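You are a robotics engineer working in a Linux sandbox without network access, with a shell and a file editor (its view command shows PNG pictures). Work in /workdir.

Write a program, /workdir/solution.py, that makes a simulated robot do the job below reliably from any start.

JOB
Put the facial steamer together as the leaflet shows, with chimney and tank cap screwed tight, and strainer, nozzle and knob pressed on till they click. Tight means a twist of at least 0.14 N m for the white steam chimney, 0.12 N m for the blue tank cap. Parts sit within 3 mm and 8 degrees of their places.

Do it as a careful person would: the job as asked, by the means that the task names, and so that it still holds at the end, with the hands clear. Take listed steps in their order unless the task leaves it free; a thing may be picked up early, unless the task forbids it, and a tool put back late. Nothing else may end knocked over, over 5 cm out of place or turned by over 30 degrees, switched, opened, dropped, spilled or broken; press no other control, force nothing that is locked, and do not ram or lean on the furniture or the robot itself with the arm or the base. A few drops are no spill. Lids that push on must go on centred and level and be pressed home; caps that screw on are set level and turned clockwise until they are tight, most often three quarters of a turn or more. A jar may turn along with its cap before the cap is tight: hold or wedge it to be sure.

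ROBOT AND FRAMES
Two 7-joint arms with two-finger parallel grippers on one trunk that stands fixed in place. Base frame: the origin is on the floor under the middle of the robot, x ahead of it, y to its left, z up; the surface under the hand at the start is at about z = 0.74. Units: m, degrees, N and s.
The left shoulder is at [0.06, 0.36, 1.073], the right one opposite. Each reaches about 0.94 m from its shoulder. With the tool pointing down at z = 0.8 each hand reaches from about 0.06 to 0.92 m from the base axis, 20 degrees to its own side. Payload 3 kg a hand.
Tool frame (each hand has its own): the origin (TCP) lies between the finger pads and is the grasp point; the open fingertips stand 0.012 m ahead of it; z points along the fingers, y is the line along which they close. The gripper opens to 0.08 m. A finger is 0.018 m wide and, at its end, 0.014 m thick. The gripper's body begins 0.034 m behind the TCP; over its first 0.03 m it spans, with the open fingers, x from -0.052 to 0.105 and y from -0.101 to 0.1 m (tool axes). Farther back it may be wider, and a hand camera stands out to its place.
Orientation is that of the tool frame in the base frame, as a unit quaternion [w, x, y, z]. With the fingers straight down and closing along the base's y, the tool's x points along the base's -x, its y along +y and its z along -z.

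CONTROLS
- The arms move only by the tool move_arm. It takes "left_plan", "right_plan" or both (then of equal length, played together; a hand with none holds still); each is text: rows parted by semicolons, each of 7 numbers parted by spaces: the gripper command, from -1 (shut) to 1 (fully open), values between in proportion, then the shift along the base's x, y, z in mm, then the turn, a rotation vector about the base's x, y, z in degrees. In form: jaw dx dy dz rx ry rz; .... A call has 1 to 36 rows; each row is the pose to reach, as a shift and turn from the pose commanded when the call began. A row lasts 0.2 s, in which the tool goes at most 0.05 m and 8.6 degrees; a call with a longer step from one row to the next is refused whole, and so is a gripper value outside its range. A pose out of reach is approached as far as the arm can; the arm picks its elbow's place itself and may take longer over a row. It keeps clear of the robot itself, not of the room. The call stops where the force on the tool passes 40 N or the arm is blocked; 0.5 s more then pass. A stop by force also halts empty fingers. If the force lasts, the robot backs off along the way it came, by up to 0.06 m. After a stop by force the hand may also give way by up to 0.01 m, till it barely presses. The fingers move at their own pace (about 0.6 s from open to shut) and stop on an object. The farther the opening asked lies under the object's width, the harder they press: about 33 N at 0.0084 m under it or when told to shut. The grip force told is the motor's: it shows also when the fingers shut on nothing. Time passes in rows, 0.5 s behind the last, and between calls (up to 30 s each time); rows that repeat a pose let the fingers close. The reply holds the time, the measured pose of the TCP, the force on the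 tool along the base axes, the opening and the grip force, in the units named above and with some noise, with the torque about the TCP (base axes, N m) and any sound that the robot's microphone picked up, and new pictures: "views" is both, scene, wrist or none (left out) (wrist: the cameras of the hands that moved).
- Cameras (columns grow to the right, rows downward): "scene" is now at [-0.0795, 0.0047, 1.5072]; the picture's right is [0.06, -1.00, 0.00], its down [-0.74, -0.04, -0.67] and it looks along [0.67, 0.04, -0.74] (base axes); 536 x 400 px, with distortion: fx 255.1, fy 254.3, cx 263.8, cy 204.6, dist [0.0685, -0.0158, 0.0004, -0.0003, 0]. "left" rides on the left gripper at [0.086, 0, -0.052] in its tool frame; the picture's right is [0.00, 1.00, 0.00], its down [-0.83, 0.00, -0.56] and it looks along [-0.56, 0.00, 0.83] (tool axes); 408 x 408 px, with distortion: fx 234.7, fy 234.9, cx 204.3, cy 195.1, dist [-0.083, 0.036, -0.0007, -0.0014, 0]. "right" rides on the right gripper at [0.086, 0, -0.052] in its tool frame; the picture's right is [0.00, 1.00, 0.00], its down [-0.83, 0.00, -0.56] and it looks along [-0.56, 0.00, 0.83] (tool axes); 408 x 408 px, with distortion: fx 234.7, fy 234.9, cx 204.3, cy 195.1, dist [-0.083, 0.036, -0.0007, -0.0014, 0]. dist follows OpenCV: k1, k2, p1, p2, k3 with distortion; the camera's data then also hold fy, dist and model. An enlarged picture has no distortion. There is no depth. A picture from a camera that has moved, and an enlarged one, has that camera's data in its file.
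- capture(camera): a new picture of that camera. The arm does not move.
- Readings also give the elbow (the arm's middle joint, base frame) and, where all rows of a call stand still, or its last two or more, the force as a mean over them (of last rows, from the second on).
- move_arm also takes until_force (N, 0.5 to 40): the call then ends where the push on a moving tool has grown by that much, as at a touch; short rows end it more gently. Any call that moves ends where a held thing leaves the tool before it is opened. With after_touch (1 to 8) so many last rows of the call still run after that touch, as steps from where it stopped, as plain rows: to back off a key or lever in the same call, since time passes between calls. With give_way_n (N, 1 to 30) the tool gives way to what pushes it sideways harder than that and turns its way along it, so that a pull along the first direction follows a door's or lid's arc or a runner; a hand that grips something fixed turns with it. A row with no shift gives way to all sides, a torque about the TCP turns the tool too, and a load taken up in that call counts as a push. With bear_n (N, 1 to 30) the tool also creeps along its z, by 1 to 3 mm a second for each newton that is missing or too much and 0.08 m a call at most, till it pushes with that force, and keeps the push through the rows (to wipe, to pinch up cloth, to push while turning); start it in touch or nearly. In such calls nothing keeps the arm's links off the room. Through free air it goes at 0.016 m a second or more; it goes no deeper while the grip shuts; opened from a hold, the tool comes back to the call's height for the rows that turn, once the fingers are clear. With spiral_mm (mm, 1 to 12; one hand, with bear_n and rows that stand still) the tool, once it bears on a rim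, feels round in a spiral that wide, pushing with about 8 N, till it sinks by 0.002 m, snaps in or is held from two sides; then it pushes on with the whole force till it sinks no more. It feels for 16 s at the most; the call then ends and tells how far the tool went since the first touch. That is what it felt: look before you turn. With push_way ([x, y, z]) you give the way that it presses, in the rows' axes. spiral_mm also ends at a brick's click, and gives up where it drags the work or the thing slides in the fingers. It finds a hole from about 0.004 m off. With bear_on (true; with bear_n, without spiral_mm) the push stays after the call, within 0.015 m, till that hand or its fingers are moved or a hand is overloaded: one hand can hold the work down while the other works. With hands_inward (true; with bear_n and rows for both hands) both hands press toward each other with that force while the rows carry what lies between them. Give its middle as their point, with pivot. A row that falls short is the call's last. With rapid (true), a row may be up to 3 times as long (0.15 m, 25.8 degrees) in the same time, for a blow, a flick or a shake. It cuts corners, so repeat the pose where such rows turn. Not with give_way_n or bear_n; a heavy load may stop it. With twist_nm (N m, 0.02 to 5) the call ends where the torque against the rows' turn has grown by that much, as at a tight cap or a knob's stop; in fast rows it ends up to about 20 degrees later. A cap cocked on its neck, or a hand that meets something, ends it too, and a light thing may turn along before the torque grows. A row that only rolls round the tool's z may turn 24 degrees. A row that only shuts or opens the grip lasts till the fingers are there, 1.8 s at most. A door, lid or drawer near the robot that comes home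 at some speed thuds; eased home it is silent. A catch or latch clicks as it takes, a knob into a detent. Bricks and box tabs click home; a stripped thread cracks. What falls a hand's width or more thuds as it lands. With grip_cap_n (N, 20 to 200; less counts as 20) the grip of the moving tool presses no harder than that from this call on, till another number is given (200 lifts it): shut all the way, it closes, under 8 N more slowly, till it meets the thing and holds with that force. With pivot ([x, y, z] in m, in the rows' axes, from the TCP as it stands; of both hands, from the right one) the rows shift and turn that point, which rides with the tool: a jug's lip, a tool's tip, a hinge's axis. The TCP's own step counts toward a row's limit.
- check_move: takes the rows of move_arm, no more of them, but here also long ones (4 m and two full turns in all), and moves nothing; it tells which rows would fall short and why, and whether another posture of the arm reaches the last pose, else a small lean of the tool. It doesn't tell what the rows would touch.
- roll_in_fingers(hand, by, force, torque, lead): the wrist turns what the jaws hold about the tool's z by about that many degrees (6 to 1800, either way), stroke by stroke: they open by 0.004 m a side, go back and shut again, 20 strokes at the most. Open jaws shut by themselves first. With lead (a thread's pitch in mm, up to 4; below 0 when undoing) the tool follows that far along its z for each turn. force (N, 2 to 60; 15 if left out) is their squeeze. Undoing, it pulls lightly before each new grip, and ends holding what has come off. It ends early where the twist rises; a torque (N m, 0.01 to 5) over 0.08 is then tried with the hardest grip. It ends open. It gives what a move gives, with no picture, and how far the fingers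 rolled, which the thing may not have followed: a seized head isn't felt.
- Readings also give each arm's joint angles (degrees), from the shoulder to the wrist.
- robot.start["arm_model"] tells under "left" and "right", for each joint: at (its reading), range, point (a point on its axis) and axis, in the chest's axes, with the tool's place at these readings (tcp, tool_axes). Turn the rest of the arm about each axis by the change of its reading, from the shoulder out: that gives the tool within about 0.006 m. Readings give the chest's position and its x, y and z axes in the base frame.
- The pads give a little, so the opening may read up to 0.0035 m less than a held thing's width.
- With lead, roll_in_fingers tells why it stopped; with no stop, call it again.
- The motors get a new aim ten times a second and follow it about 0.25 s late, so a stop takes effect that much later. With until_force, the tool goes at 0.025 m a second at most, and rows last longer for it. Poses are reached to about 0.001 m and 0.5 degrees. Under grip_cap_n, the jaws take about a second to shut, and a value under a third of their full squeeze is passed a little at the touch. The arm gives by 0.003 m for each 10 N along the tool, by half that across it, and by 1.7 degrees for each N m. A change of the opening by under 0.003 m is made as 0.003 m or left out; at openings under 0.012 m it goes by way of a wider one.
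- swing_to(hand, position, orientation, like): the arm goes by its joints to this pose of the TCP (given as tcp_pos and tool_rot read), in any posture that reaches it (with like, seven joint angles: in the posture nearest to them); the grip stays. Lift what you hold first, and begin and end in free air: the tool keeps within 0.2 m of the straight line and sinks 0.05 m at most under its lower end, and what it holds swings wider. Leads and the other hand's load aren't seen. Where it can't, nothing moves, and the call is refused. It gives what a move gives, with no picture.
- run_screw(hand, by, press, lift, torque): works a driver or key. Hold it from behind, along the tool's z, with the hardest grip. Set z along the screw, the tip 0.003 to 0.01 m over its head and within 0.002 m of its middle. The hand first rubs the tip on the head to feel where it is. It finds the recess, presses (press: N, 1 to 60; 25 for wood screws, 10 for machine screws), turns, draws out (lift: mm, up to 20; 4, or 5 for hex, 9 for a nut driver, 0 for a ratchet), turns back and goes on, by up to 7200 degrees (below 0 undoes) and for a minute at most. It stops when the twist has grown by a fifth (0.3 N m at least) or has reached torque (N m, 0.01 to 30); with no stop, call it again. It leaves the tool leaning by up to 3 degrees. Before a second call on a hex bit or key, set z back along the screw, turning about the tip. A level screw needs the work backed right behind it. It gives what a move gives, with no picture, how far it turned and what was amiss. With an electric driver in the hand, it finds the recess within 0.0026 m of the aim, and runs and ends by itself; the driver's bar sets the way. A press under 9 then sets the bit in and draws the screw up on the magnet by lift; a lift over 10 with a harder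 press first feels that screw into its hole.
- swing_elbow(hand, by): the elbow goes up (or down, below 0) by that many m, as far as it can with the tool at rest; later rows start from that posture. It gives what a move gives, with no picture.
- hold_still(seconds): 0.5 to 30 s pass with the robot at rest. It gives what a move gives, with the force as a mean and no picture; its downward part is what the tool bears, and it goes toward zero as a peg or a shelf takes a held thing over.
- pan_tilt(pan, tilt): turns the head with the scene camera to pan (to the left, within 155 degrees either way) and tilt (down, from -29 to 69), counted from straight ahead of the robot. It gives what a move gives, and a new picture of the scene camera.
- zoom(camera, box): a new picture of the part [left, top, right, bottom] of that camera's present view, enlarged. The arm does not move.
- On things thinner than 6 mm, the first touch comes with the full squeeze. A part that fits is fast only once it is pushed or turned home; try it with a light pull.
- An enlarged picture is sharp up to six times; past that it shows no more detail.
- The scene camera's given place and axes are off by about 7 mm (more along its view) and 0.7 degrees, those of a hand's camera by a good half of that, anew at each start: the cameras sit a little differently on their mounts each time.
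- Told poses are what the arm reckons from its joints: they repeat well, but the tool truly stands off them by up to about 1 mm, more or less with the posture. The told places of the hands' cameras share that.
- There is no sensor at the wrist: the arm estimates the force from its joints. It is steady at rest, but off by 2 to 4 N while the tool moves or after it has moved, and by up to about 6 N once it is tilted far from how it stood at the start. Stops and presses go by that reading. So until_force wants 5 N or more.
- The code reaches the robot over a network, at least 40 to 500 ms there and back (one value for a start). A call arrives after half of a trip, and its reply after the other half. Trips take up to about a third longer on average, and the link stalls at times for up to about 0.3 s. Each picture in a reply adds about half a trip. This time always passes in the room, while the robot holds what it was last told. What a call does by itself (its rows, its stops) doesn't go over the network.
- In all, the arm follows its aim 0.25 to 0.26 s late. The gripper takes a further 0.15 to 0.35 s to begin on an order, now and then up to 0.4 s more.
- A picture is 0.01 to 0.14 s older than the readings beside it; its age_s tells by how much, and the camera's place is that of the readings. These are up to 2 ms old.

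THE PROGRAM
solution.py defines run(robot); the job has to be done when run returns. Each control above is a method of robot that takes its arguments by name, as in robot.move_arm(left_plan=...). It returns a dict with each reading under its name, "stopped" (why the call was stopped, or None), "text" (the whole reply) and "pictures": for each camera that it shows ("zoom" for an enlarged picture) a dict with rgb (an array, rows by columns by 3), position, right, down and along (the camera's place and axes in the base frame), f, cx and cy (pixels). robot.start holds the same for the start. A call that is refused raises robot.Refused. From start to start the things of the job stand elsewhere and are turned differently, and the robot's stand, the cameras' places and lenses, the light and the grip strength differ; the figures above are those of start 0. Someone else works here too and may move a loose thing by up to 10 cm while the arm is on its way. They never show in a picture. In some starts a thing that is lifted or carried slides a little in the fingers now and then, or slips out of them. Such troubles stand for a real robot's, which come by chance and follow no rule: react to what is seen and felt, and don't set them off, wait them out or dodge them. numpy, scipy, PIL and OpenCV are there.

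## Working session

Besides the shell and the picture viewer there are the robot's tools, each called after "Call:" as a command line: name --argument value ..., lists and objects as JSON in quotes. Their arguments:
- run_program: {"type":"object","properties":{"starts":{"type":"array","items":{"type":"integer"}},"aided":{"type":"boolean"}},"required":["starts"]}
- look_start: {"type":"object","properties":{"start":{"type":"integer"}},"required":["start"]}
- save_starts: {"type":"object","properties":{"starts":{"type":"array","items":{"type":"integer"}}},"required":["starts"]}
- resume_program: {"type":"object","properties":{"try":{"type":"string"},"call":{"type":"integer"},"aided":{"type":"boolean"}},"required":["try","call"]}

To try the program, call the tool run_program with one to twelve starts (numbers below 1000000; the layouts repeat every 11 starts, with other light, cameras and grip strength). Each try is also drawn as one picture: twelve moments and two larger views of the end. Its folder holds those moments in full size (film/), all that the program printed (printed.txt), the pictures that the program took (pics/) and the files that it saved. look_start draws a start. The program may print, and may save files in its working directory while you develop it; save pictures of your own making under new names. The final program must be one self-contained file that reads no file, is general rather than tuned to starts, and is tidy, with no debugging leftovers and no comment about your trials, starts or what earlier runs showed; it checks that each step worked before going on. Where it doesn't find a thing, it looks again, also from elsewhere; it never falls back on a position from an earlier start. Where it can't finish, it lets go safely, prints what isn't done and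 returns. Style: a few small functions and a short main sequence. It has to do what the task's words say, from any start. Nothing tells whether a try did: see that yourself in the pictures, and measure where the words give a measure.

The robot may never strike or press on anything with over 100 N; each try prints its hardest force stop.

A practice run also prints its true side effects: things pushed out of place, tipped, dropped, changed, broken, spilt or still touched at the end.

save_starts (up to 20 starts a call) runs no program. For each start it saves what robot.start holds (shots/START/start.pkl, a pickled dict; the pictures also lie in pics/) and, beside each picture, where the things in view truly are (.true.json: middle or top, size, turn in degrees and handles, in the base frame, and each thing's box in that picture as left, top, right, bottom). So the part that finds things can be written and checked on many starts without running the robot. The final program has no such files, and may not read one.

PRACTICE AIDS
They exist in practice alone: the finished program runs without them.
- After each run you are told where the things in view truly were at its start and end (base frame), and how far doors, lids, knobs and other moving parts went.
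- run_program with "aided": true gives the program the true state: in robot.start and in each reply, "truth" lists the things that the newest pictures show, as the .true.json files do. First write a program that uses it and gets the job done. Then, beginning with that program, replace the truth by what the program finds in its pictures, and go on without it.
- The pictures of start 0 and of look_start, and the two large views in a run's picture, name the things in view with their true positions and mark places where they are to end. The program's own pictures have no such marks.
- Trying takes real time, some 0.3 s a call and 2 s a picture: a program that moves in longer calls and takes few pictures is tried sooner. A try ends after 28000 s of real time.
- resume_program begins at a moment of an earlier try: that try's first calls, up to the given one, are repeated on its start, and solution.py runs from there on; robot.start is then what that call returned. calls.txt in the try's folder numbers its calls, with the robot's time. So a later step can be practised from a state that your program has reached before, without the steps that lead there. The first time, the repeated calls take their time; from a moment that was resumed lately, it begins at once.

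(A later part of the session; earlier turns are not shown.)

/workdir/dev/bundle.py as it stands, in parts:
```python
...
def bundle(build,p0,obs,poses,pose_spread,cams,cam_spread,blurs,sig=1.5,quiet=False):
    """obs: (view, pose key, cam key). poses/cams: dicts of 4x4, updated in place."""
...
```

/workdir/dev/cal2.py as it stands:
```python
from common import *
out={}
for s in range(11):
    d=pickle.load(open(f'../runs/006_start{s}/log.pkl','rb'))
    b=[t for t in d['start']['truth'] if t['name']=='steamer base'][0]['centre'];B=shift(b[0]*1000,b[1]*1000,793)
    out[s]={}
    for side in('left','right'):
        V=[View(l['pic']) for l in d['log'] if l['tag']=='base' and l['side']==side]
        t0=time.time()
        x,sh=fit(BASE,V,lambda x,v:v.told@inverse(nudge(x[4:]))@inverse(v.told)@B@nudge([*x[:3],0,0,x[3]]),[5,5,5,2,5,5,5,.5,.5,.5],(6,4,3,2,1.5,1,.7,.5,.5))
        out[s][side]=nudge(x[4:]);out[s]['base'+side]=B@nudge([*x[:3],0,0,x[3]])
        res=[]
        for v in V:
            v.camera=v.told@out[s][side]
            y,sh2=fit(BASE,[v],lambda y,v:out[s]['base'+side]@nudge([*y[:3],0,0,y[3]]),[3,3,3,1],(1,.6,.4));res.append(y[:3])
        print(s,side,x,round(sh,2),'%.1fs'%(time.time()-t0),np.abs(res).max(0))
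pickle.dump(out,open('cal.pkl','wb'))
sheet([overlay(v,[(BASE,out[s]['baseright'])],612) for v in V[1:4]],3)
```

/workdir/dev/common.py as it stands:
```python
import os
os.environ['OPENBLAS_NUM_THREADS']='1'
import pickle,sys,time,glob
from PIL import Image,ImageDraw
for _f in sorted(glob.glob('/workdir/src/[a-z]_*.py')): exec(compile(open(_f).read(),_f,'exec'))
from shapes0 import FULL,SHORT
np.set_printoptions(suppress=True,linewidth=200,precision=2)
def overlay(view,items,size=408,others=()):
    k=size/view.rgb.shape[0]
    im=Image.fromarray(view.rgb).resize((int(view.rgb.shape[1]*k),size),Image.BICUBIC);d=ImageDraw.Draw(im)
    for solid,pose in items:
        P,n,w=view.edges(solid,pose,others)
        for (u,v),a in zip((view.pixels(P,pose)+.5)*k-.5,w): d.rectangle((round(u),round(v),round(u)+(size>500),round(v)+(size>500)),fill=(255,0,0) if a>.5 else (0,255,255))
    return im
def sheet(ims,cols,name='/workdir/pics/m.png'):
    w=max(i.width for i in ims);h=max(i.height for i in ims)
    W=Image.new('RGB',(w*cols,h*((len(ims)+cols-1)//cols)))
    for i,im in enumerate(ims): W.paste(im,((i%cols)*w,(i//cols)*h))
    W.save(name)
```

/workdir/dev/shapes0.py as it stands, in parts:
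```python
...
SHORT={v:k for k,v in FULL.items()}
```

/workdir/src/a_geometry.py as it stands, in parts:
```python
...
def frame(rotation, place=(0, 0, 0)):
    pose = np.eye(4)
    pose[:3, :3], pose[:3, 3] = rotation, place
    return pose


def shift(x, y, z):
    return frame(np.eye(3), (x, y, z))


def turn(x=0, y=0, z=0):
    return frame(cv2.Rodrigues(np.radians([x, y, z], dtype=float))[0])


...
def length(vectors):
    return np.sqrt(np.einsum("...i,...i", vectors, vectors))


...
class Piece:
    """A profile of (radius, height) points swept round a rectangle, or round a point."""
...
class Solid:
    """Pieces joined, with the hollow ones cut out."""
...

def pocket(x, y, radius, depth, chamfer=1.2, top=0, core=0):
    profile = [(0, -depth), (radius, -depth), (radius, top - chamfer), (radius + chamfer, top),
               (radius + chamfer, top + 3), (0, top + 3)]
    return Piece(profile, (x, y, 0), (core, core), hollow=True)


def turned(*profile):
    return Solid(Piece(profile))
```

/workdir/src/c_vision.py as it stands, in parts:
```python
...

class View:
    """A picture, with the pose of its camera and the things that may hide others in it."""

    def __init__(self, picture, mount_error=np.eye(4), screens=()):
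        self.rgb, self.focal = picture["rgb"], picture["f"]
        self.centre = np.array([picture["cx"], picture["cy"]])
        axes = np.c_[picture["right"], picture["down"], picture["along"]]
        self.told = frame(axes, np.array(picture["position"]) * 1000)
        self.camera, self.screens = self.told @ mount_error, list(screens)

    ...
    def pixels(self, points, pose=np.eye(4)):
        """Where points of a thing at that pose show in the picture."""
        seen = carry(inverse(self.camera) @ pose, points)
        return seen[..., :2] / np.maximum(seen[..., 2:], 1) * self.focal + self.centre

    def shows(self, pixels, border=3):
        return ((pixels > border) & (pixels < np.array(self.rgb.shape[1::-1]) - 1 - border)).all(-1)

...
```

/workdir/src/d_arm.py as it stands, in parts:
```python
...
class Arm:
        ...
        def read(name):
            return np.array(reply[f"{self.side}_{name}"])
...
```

View /workdir/pics/m.png

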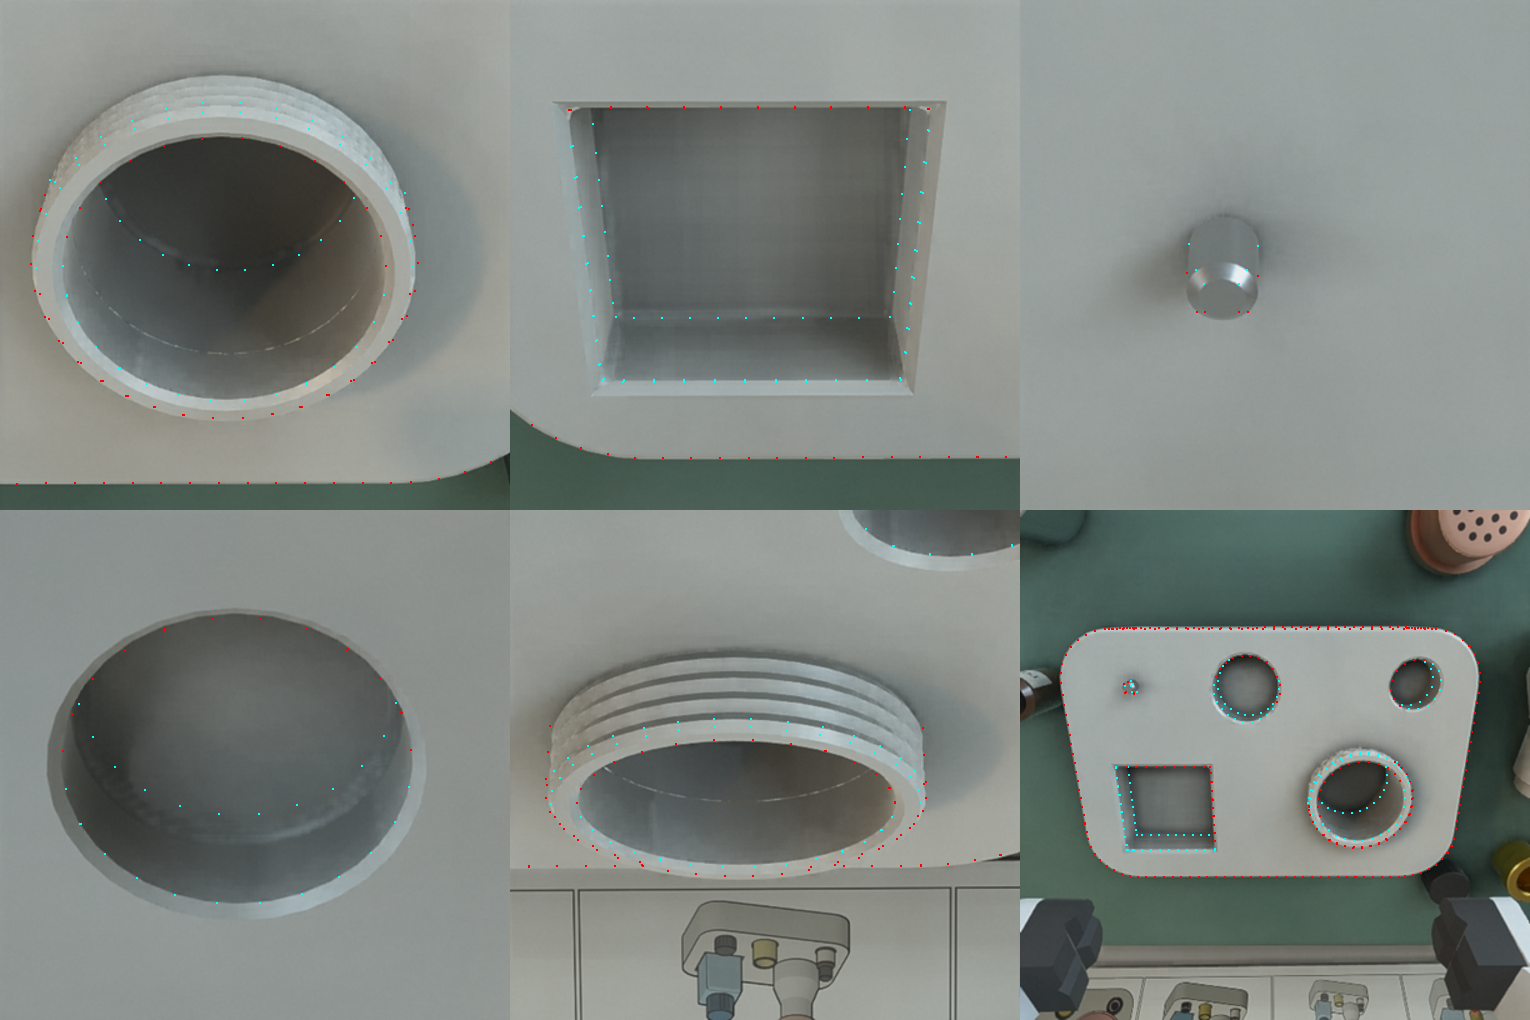

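```bash
cd /workdir; python3 - <<'E'
s=open('src/a_geometry.py').read()
a=s.index('def pocket(');b=s.index('def turned(')
s=s[:a]+'''def post(x, y, radius, top):
    return Piece([(0, -2), (radius, -2), (radius, top), (0, top)], (x, y, 0))


def pocket(x, y, radius, floor, top=-1.1, core=0):
    profile = [(0, floor), (radius, floor), (radius, top), (radius + 3, top + 2), (0, top + 2)]
    return Piece(profile, (x, y, 0), (core, core), hollow=True)


'''+s[b:]
open('src/a_geometry.py','w').write(s)
E
cat > src/b_models.py <<'E'


# ---------------------------------------------------------------- the steamer

# The base's frame lies in the middle of its top, x away from its label. Its faces are drawn at the foot
# of their chamfers, as that is where the edges show.
WELL, SQUARE, PIN, BIG_POCKET, SMALL_POCKET = (16, 47), (26, -58), (-43, -68), (-41, -12), (-43, 73)
BASE = Solid(Piece([(0, -45), (28, -45), (28, -1.1), (0, -1.1)], core=(41.9, 76.9)),
             post(*WELL, 27.2, 11.3), post(*PIN, 3, 8), pocket(*WELL, 22.6, -23, top=11.3),
             pocket(*SQUARE, 1, -18.3, core=24.5), pocket(*BIG_POCKET, 16.6, -13), pocket(*SMALL_POCKET, 12.5, -12))
E
cd dev; sed -i 's/\[5,5,5,2,5,5,5,.5,.5,.5\]/[5,5,.03,2,5,5,5,.5,.5,.5]/' cal2.py; time python3 cal2.py
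```

```text
0 left [-0.34  0.4   0.02  0.02 -3.06  0.32 -5.48  0.13  0.13  0.29] 0.76 2.2s [0.57 0.86 0.47]
0 right [-0.17 -1.57  0.03 -0.19  2.69  0.09 -3.47 -0.27 -0.55  0.1 ] 0.75 2.0s [0.94 0.92 0.33]
1 left [ 0.25  0.85  0.06  0.   -0.64  4.46  3.57  0.06  0.14  0.34] 0.75 2.0s [0.29 1.01 0.63]
1 right [-0.38  1.01  0.05  0.12 -0.89 -1.49  2.2   0.1   0.19 -0.3 ] 0.75 2.0s [0.65 0.26 0.77]
2 left [ 0.16  0.29  0.03  0.06 -1.62 -0.87 -0.82  0.73  0.44 -0.44] 0.71 2.0s [0.8  1.32 0.37]
2 right [ 0.54 -0.36  0.02 -0.08  2.26  1.99  6.55  0.41 -0.29  0.17] 0.71 2.0s [0.61 1.14 0.32]
3 left [ 0.54  0.68  0.04 -0.06  1.39  1.63  2.76  0.34 -0.15  0.49] 0.78 2.0s [0.63 1.13 0.45]
3 right [-0.51  0.52  0.04 -0.02  4.77 -3.48 -0.36  0.36 -0.37 -0.47] 0.78 2.1s [0.66 0.77 0.29]
4 left [-0.1   0.21  0.03 -0.05  0.44  7.6  -4.39 -0.11  0.16  0.05] 0.71 2.1s [0.46 0.85 0.59]
4 right [-0.7  -1.05  0.04 -0.07 -1.49  0.29  7.48 -0.03 -0.22  0.22] 0.72 2.0s [1.22 0.64 0.66]
5 left [-0.43 -0.39  0.05 -0.09  1.82  0.48  6.74 -0.21  0.09  0.21] 0.77 2.1s [0.88 0.77 0.46]
5 right [-1.03 -0.21  0.01 -0.4  -0.52  2.13  4.9  -0.31 -0.72  0.35] 0.82 2.0s [0.72 0.32 0.36]
6 left [-0.63  0.21  0.04 -0.07  1.02  0.18 -0.81 -0.07  0.07  0.41] 0.79 1.9s [0.71 1.06 0.45]
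6 right [ 0.07 -0.15  0.04 -0.09 -3.05 -4.12  7.62  0.04 -0.26  0.45] 0.75 1.9s [0.8  0.64 0.32]
7 left [ 0.01 -0.63  0.06 -0.32  6.45  1.63 -9.07  0.13 -0.68  0.12] 0.75 1.6s [1.08 0.77 0.47]
7 right [-0.2  -1.11  0.05 -0.07 -2.97 -3.39  3.3   0.18 -0.24 -0.39] 0.77 1.8s [0.75 0.84 0.29]
8 left [-0.71  0.03  0.04  0.02  0.08 -2.78 -3.86 -0.26  0.1  -0.13] 0.76 2.3s [0.81 0.51 0.33]
8 right [-0.06  1.87  0.05  0.09  3.53 -2.3   7.81  0.48  0.33 -0.58] 0.72 1.9s [0.64 0.59 0.73]
9 left [ 0.07  0.31  0.06  0.05 -2.39  2.8  -9.22  0.43  0.19 -0.1 ] 0.76 1.9s [0.72 0.93 0.38]
9 right [-0.02  0.98  0.02  0.03 -0.37  4.56 -7.33  0.55 -0.24 -0.06] 0.82 2.1s [0.28 0.26 0.16]
10 left [ 0.49  1.08  0.04 -0.19  2.01  1.01  2.33 -0.23  0.01  0.07] 0.75 1.9s [0.55 1.11 0.39]
10 right [-0.97 -0.01  0.03  0.05 -4.69 -0.67  3.36 -0.09 -0.13  0.22] 0.74 1.9s [1.38 0.85 0.5 ]
real	0m47.733s
user	0m44.645s
sys	0m0.622s
```

```bash
cd /workdir/dev; sed -i 's/\[5,5,.03,2,5,5,5,.5,.5,.5\]/[5,5,5,2,5,5,5,.5,.5,.5]/' cal2.py; time python3 cal2.py | cut -c1-140
```

```text
0 left [-0.31  0.39  0.96  0.   -2.98  0.69 -6.32  0.1   0.11  0.3 ] 0.77 2.2s [0.26 0.46 0.45]
0 right [-0.08 -1.56  1.59 -0.28  2.71  0.5  -4.85 -0.35 -0.55  0.2 ] 0.75 1.8s [0.39 0.28 0.34]
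1 left [ 0.33  0.86  1.47 -0.02 -0.54  4.9   2.33 -0.01  0.12  0.35] 0.77 2.1s [0.24 0.41 0.66]
1 right [-0.33  1.01  1.52  0.06 -0.84 -1.05  0.93  0.03  0.18 -0.22] 0.77 1.9s [0.16 0.31 0.7 ]
2 left [ 0.24  0.28  1.72  0.05 -1.4  -0.26 -2.43  0.68  0.4  -0.43] 0.72 1.8s [0.28 0.48 0.38]
2 right [ 0.61 -0.3   1.52 -0.13  2.26  2.3   5.13  0.32 -0.3   0.24] 0.72 1.8s [0.17 0.52 0.35]
3 left [ 0.62  0.67  1.46 -0.06  1.45  2.16  1.44  0.29 -0.16  0.48] 0.79 1.8s [0.2  0.46 0.46]
3 right [-0.44  0.53  1.46 -0.09  4.81 -3.05 -1.64  0.29 -0.38 -0.39] 0.79 1.9s [0.11 0.14 0.22]
4 left [-0.03  0.21  1.2  -0.05  0.53  7.91 -5.41 -0.17  0.15  0.04] 0.73 2.0s [0.25 0.45 0.57]
4 right [-0.59 -1.07  1.65 -0.1  -1.48  0.73  6.08 -0.11 -0.23  0.26] 0.73 1.8s [0.66 0.35 0.61]
5 left [-0.36 -0.41  1.58 -0.07  1.96  1.03  5.33 -0.26  0.07  0.2 ] 0.79 2.0s [0.27 0.23 0.39]
5 right [-0.78 -0.41  1.11 -0.41 -0.71  2.73  4.03 -0.33 -0.72  0.37] 0.82 1.8s [0.29 0.24 0.32]
6 left [-0.56  0.2   1.6  -0.06  1.1   0.88 -2.24 -0.1   0.06  0.39] 0.8 1.4s [0.11 0.36 0.47]
6 right [ 0.15 -0.15  1.65 -0.16 -3.   -3.46  6.17 -0.   -0.27  0.52] 0.77 1.8s [0.21 0.4  0.23]
7 left [  0.12  -0.61   1.91  -0.3    6.53   2.57 -10.72   0.11  -0.69   0.11] 0.78 1.5s [0.4  0.16 0.38]
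7 right [-0.12 -1.08  2.07 -0.09 -2.96 -2.68  1.49  0.11 -0.25 -0.36] 0.8 1.8s [0.1  0.11 0.31]
8 left [-0.65  0.03  1.03  0.07  0.09 -2.49 -4.72 -0.31  0.11 -0.18] 0.77 1.9s [0.46 0.15 0.32]
8 right [-0.02  1.92  1.55  0.    3.66 -1.58  6.46  0.46  0.31 -0.52] 0.74 1.9s [0.54 0.74 0.71]
9 left [  0.15   0.32   1.82   0.05  -2.24   3.5  -10.73   0.38   0.17  -0.12] 0.78 1.9s [0.15 0.27 0.44]
9 right [ 0.22  0.76  1.11  0.02 -0.53  5.   -8.15  0.48 -0.26 -0.05] 0.82 1.8s [0.14 0.21 0.18]
10 left [ 0.57  1.06  1.6  -0.19  2.13  1.52  0.94 -0.29 -0.01  0.05] 0.76 1.8s [0.13 0.4  0.42]
10 right [-0.86 -0.01  1.92 -0.03 -4.62 -0.04  1.66 -0.15 -0.16  0.32] 0.75 1.8s [0.66 0.26 0.47]
real	0m42.898s
user	0m40.845s
sys	0m0.606s
```

```bash
cd /workdir; python3 - <<'E'
s=open('src/c_vision.py').read()
s=s.replace('''        self.told = frame(axes, np.array(picture["position"]) * 1000)''','''        self.told = frame(axes, np.array(picture["position"]) * 1000 - (0, 0, CAMERA_DROP))''')
s=s.replace('''class View:''','''CAMERA_DROP = 1.5  # heights seen agree with heights felt when the cameras are taken to hang this much lower


class View:''')
open('src/c_vision.py','w').write(s)
E
cd dev; python3 cal2.py > /dev/null; cat > b2.py <<'E'
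from bundle import *
T=turned
B=dict(
boiler=(lambda R,H,r,c:T((0,0),(R-1,0),(R,1),(R,H-c),(R-c,H),(r+c,H),(r,H-c),(r,3.5),(0,3.5)),dict(R=22,H=49,r=18.4,c=.9)),
filter=(lambda R,h,r,H:T((0,0),(R-1,0),(R,1),(R,h),(r,h),(r,H-1),(r-1,H),(0,H)),dict(R=17.8,h=30.5,r=6.7,H=62)),
ring=(lambda R,r,H,c:T((r,0),(R,0),(R,H-c),(R-c,H),(r+c,H),(r,H-c)),dict(R=27,r=22.6,H=8,c=.7)),
chimney=(lambda R,a,b,M,s,S,H,r,I:T((I,0),(R,0),(R,a),(M,b),(M,s),(S,s),(S,H-.8),(S-.8,H),(r+1,H),(r,H-1),(r,55),(I,30)),dict(R=30.8,a=32,b=55,M=21,s=86,S=17.7,H=95,r=14.6,I=27.7)),
basket=(lambda B,h,R,H,r:T((0,0),(B-1,0),(B,1),(B,h),(R,h),(R,H-.9),(R-.9,H),(r+1.2,H),(r,H-1.2),(r,3),(0,3)),dict(B=14.2,h=17,R=17.5,H=27,r=10.6)),
stone=(lambda R,H,c:T((0,0),(R-c,0),(R,c),(R,H-c),(R-c,H),(0,H)),dict(R=10,H=34,c=1.8)),
nozzle=(lambda F,h,R,H,r:T((r,0),(F,0),(F,h),(R,h),(R,H-1),(R-1,H),(0,H),(0,33),(r,33)),dict(F=25.8,h=10,R=21.7,H=36,r=18.2)),
tank=(lambda W,c,h,k,N,H,r:Solid(Piece([(0,0),(c,0),(c,h-1),(c-1,h),(0,h)],core=(W-c,W-c)),Piece([(r,h-4),(W-2,h-4),(W-2,h-.3),(N,k),(N,H-.6),(N-.6,H),(r+1,H),(r,H-1)])),dict(W=25,c=3,h=72,k=76,N=13.8,H=89,r=10.8)),
strainer=(lambda B,h,R,H,r,c:T((0,0),(B-1,0),(B,1),(B,h),(R,h),(R,H-1),(R-1,H),(r+c,H),(r,H-c),(r,3),(0,3)),dict(B=10.3,h=26,R=13.3,H=34,r=6.7,c=2)),
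cap=(lambda R,H,r:T((r,0),(R,0),(R,H-1),(R-1,H),(0,H),(0,24),(r,24)),dict(R=17.8,H=27,r=14.3)),
knob=(lambda R,H,r:T((r,0),(R,0),(R,H-1),(R-1,H),(0,H),(0,10),(r,10)),dict(R=13.8,H=17,r=3.4)),
cup=(lambda R,H,r:T((0,0),(R-1,0),(R,1),(R,H-.8),(R-.8,H),(r+.8,H),(r,H-.8),(r,3),(0,3)),dict(R=16,H=40,r=13)),
vial=(lambda R,a,b,r,H:T((0,0),(R-1,0),(R,1),(R,a),(r,b),(r,H-1),(r-1,H),(0,H)),dict(R=12,a=36.5,b=41,r=8.1,H=56)),
hood=(lambda R,a,W,b,H,w,r,c:T((r,0),(R,0),(R,a),(W,b),(W,H),(w,H),(w,c),(r,a+1)),dict(R=25,a=22,W=52,b=69,H=82,w=49,r=22.3,c=69.5)))
cal=pickle.load(open('cal.pkl','rb'));D={s:[l for l in pickle.load(open(f'../runs/006_start{s}/log.pkl','rb'))['log'] if l['tag']=='close'] for s in range(11)}
D5={s:pickle.load(open(f'../runs/{r}/log.pkl','rb'))['log'] for s,r in((0,'005_start0'),(2,'005_start2'),(4,'005_start4'),(5,'007_start5'))}
ims=[]
for n in sys.argv[1:]:
    obs=[];poses={};cams={};show=[]
    for s in range(11):
        for l in D[s]:
            t=l['t']
            if t['name']==FULL[n] and t['tilt']==0:
                cams[s,l['side']]=cal[s][l['side']];poses['t',s]=shift(t['centre'][0]*1000,t['centre'][1]*1000,t['foot_top_z'][0]*1000)@turn(z=t['yaw']*(n=='tank'));obs.append((View(l['pic']),('t',s),(s,l['side'])))
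    show=[obs[0]]
    for s in D5:
        for i,l in enumerate(D5[s]):
            if l['tag'] in('own','side','below') and l['name'] in (n,FULL[n]) and l['t']['tilt']==0 and not(n=='ring' or n=='cup'):
                p,R=l['holder'] if 'holder' in l else (l['p'],l['R']);H=l['t']['size'][2]*1000
                ax=R@np.diag([-1,1,-1.]);
                if n=='tank': continue
                poses['h',s,i]=frame(ax,(p+R@l['off'])*1000)@shift(0,0,-H/2);cams[s,l['side']]=cal[s][l['side']];obs.append((View(l['pic']),('h',s,i),(s,l['side'])))
                if len(show)<4 and l['tag']!='below': show.append(obs[-1])
    sp=lambda k:[2,2,.3,.1,.1,2] if k[0]=='t' else [2,2,2,2,2,1]
    bundle(lambda:B[n][0](**B[n][1]),{},obs,poses,sp,cams,[.01]*3+[.001]*3,(2,1.5,1,.7),quiet=True)
    print(n,len(obs),end=' ')
    p,sh=bundle(B[n][0],B[n][1],obs,poses,sp,cams,[.2]*3+[.03]*3,(1,.7,.5,.4,.3),sig=.7)
    print('   z',np.array([(P[2,3]+4)%8-4-(P[2,3]*0) for k,P in poses.items() if k[0]=='t']).__add__(4).__mod__(8).__add__(4).__mod__(8).__sub__(4).round(1));sys.stdout.flush()
    S=B[n][0](**p);ims+=[overlay(v,[(S,poses[k])],306) for v,k,c in (show+obs[1:3])[:3]]
sheet(ims,6,'/workdir/pics/b2_%s.png'%sys.argv[1])
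E
(python3 b2.py boiler filter ring chimney basket stone nozzle > b2a.txt 2>&1 &); python3 b2.py tank strainer cap knob cup vial hood; sleep 15; cat b2a.txt
```

```text
tank 20 share 0.63 W=25.02(0.0) c=3.23(0.1) h=72.26(0.1) k=76.02(0.1) N=13.51(0.0) H=88.00(0.1) r=11.05(0.0)
   z [1.  1.1 1.1 0.8 1.1 0.6 1.1 1.4 1.1 0.9]
strainer 5 share 0.82 B=10.84(0.0) h=26.13(0.1) R=13.55(0.0) H=34.35(0.1) r=6.86(0.1) c=2.04(0.1)
   z [0.1]
cap 24 share 0.71 R=18.10(0.0) H=26.95(0.1) r=14.50(0.1)
   z [0.4 0.8 0.6 0.3 0.3 0.3 0.5 0.  0.4]
knob 19 share 0.77 R=14.02(0.0) H=17.13(0.1) r=3.37(0.2)
   z [0.8 0.4 0.6 0.2 0.6 0.8 0.2 0.4]
cup 14 share 0.83 R=16.07(0.0) H=40.46(0.1) r=12.84(0.0)
   z [ 0.3  0.3  0.4 -0.1  0.7  0.3  0.2]
vial 25 share 0.75 R=12.04(0.0) a=37.01(0.1) b=39.51(0.1) r=8.43(0.0) H=56.13(0.1)
   z [ 0.2  0.5  0.2  0.1  0.2 -0.   0.3  0.6  0.3 -0.   0.3]
hood 19 share 0.79 R=25.66(0.0) a=21.89(0.1) W=52.03(0.0) b=66.03(0.1) H=82.06(0.1) w=48.83(0.0) r=22.79(0.1) c=67.05(0.1)
   z [-0.3  0.4  0.4 -0.3  0.4  0.5 -0.4  0.3]
boiler 21 share 0.74 R=21.98(0.0) H=48.41(0.1) r=19.09(0.0) c=0.01(0.0)
   z [-0.1  0.3  0.5 -0.1 -0.5 -0.3  0.1 -0.3  0.3]
filter 21 share 0.74 R=17.76(0.0) h=30.17(0.1) r=7.00(0.0) H=62.33(0.1)
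   z [-0.4  0.3  0.4 -0.3  0.3  0.4  0.6  0.6  0.5]
ring 16 share 0.86 R=26.82(0.0) r=22.64(0.0) H=6.62(0.1) c=-0.03(0.0)
   z [0.2 0.9 0.8 0.6 0.9 1.  0.8 0.7]
chimney 7 share 0.77 R=30.98(0.1) a=29.04(0.3) b=54.95(0.4) M=20.98(0.0) s=85.23(0.2) S=17.97(0.0) H=95.22(0.2) r=14.64(0.0) I=27.20(0.1)
   z [-0.2  0.6]
basket 21 share 0.79 B=14.46(0.0) h=17.92(0.1) R=17.64(0.0) H=27.04(0.1) r=10.94(0.0)
   z [ 0.2  0.3  0.3 -0.2  0.6  0.6  1.  -0.3  0.6]
stone 23 share 0.86 R=10.19(0.0) H=34.58(0.1) c=1.97(0.0)
   z [-0.4 -0.   0.2 -0.2 -0.3 -0.2  0.3 -0.4  0.4  0.3]
nozzle 23 share 0.80 F=25.98(0.0) h=10.12(0.1) R=21.79(0.0) H=36.33(0.1) r=18.46(0.1)
   z [-0.1  0.6  0.1  0.5 -0.1  0.8  0.7 -0.1  0.7  0.6]
```

```bash
cd /workdir/pics; python3 -c "
from PIL import Image
a=Image.open('b2_boiler.png');b=Image.open('b2_tank.png')
W=Image.new('RGB',(a.width,306*7));W.paste(a,(0,0));W.paste(b.crop((0,0,918,306)),(918,306*3));
for i in range(1,7): W.paste(b.crop((918*(i%2),306*(i//2),918*(i%2)+918,306*(i//2)+306)),(918*((i-1)%2),306*(4+(i-1)//2)))
W.save('m.png')"
```

```text
(no output)
```

View /workdir/pics/m.png

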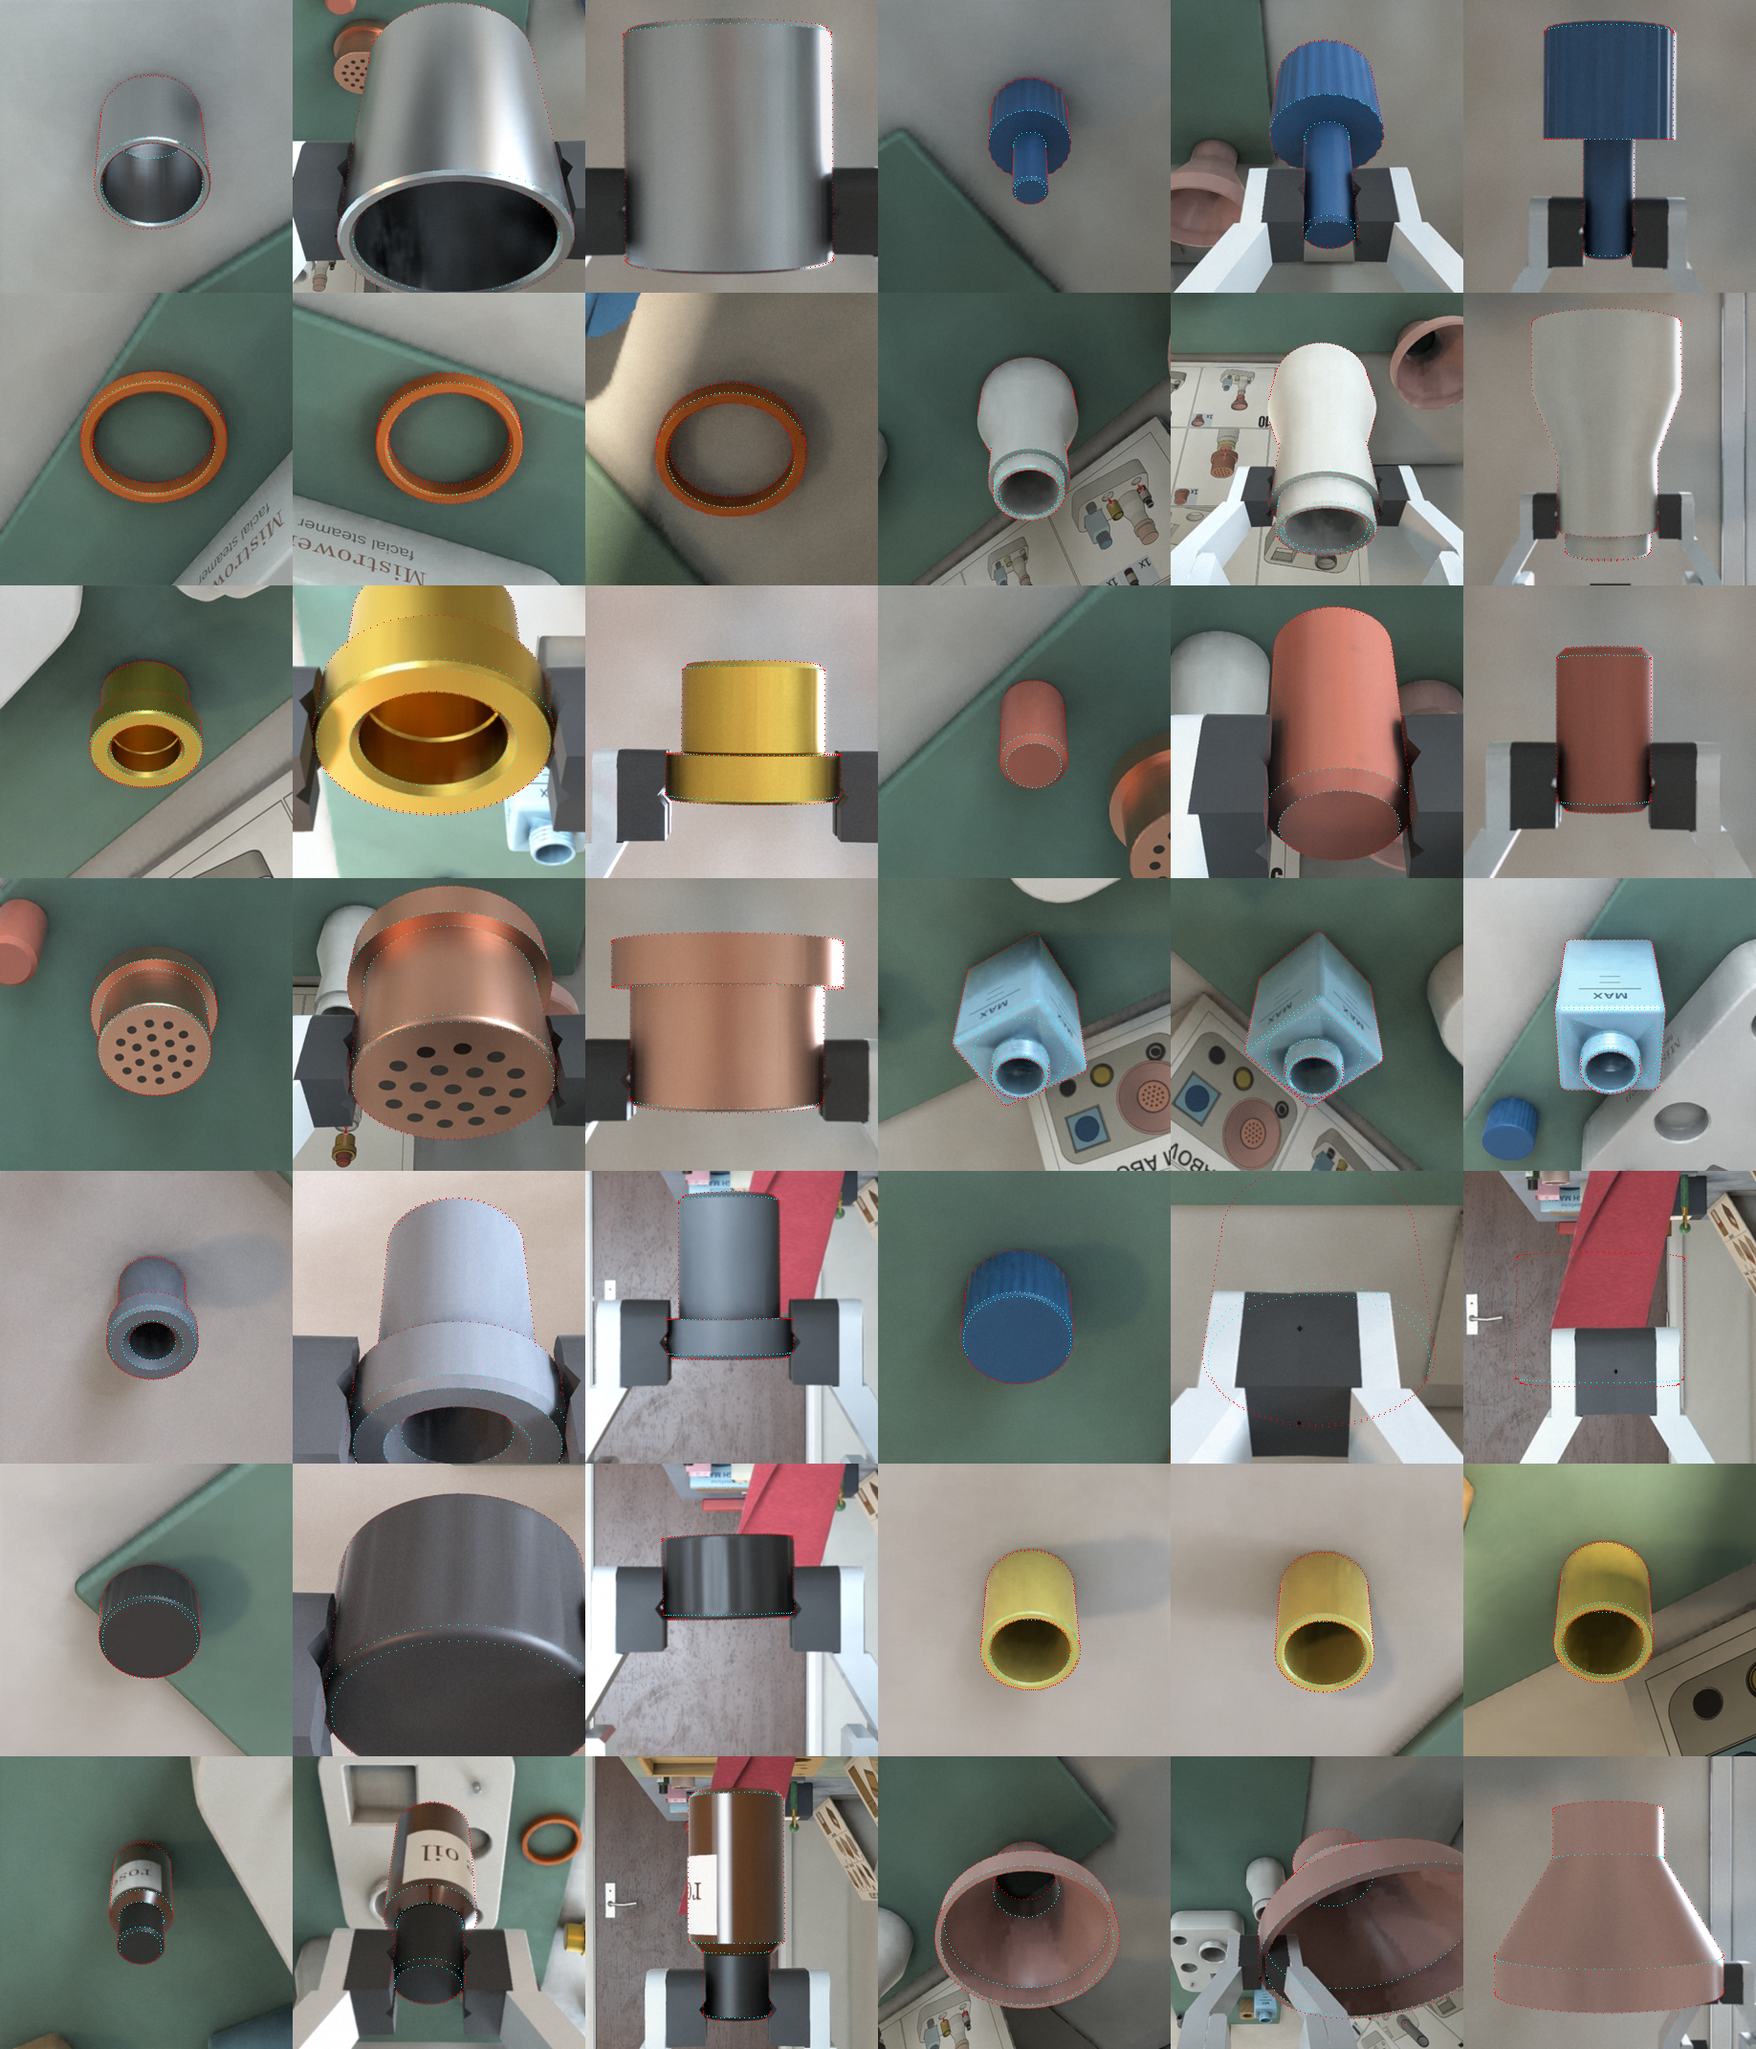

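```bash
cd /workdir/dev; cat > t.py <<'E'
from common import *
import json
for s in range(11):
    T={}
    for f in glob.glob(f'../shots/{s}/pics/*.true.json')+glob.glob(f'../shots/{s}/*.true.json'):
        j=json.load(open(f))
        for t in (j if isinstance(j,list) else j.get('things',j.get('truth',[]))): T[t['name']]=t
    d=pickle.load(open(f'../runs/006_start{s}/log.pkl','rb'))
    for t in d['start']['truth']: T[t['name']]=t
    for l in d['log']:
        for k in('last','reading'):
            for t in l[k].get('truth',[]): T.setdefault(t['name'],t)
    b=np.array(T['steamer base']['centre'])
    print(s,[(n,(np.array(T[n]['centre'])-b*(1,1,0))*1000,T[n].get('size'),T[n].get('yaw'),T[n].get('tilt'),T[n].get('foot_top_z')) for n in T if n not in SHORT and n not in('steamer base','steamer board')])
E
python3 t.py | cut -c1-400
```

```text
Traceback (most recent call last):
  File "/workdir/dev/t.py", line 12, in <module>
    for t in l[k].get('truth',[]): T.setdefault(t['name'],t)
             ~^^^
KeyError: 'reading'
```

```bash
cd /workdir/dev; sed -i "s/for k in('last','reading'):/for k in('last',):/" t.py; python3 t.py | cut -c1-400; python3 - <<'E'
import json,glob
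f=glob.glob('/workdir/shots/3/**/*.true.json',recursive=True);print(f);print(open(f[0]).read()[:300])
E
```

```text
0 [('steamer leaflet', array([275.,  28., 873.]), [0.42, 0.193, 0.265], -91.0, 0, [0.74, 1.005])]
1 []
2 [('steamer leaflet', array([279., -21., 873.]), [0.42, 0.193, 0.265], -90.0, 0, [0.74, 1.005])]
3 [('steamer leaflet', array([284., -12., 873.]), [0.42, 0.193, 0.265], -91.0, 0, [0.74, 1.005])]
4 [('steamer leaflet', array([270.,   0., 873.]), [0.42, 0.193, 0.265], -90.0, 0, [0.74, 1.005])]
5 [('steamer leaflet', array([283.,   2., 873.]), [0.42, 0.193, 0.265], -89.0, 0, [0.74, 1.005])]
6 [('steamer leaflet', array([281., -22., 873.]), [0.42, 0.193, 0.265], -93.0, 0, [0.74, 1.005])]
7 [('steamer leaflet', array([270.,   0., 873.]), [0.42, 0.193, 0.265], -90.0, 0, [0.74, 1.005])]
8 [('steamer leaflet', array([270.,   0., 873.]), [0.42, 0.193, 0.265], -90.0, 0, [0.74, 1.005])]
9 []
10 [('steamer leaflet', array([287.,  12., 873.]), [0.42, 0.193, 0.265], -91.0, 0, [0.74, 1.005])]
['/workdir/shots/3/pics/000_scene.true.json', '/workdir/shots/3/pics/000_right.true.json', '/workdir/shots/3/pics/000_left.true.json']
{"time_s": 0.0, "things": [{"name": "steel boiler cup", "centre": [0.749, 0.014, 0.772], "size": [0.044, 0.044, 0.049], "yaw": -4.0, "tilt": 0, "foot_top_z": [0.748, 0.797], "box": [240, 164, 252, 176]}, {"name": "blue scale filter", "centre": [0.499, 0.124, 0.779], "size": [0.036, 0.036, 0.062], "y
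```

```bash
cd /workdir/dev; cat > t.py <<'E'
from common import *
cal=pickle.load(open('cal.pkl','rb'));ims=[]
for s in (0,2,5,7):
    d=pickle.load(open(f'../runs/006_start{s}/log.pkl','rb'));B=cal[s]['baseleft']
    g=np.stack(np.meshgrid(np.arange(330,-330,-1.3),np.arange(520,-520,-1.3),[-45.],indexing='ij'),-1)[:,:,0]
    best=np.full(g.shape[:2],1e9);out=np.zeros(g.shape,np.uint8)
    for l in d['log']:
        if l['tag']=='survey':
            v=View(l['pic'],cal[s][l['side']]);px=v.pixels(g,B).astype(np.float32);sc=length(px-204)+1e9*~v.shows(px)
            m=sc<best;out[m]=cv2.remap(v.rgb,px,None,cv2.INTER_LINEAR)[m];best[m]=sc[m]
    ims.append(Image.fromarray(out))
sheet(ims,2)
E
python3 t.py
```

```text
(no output)
```

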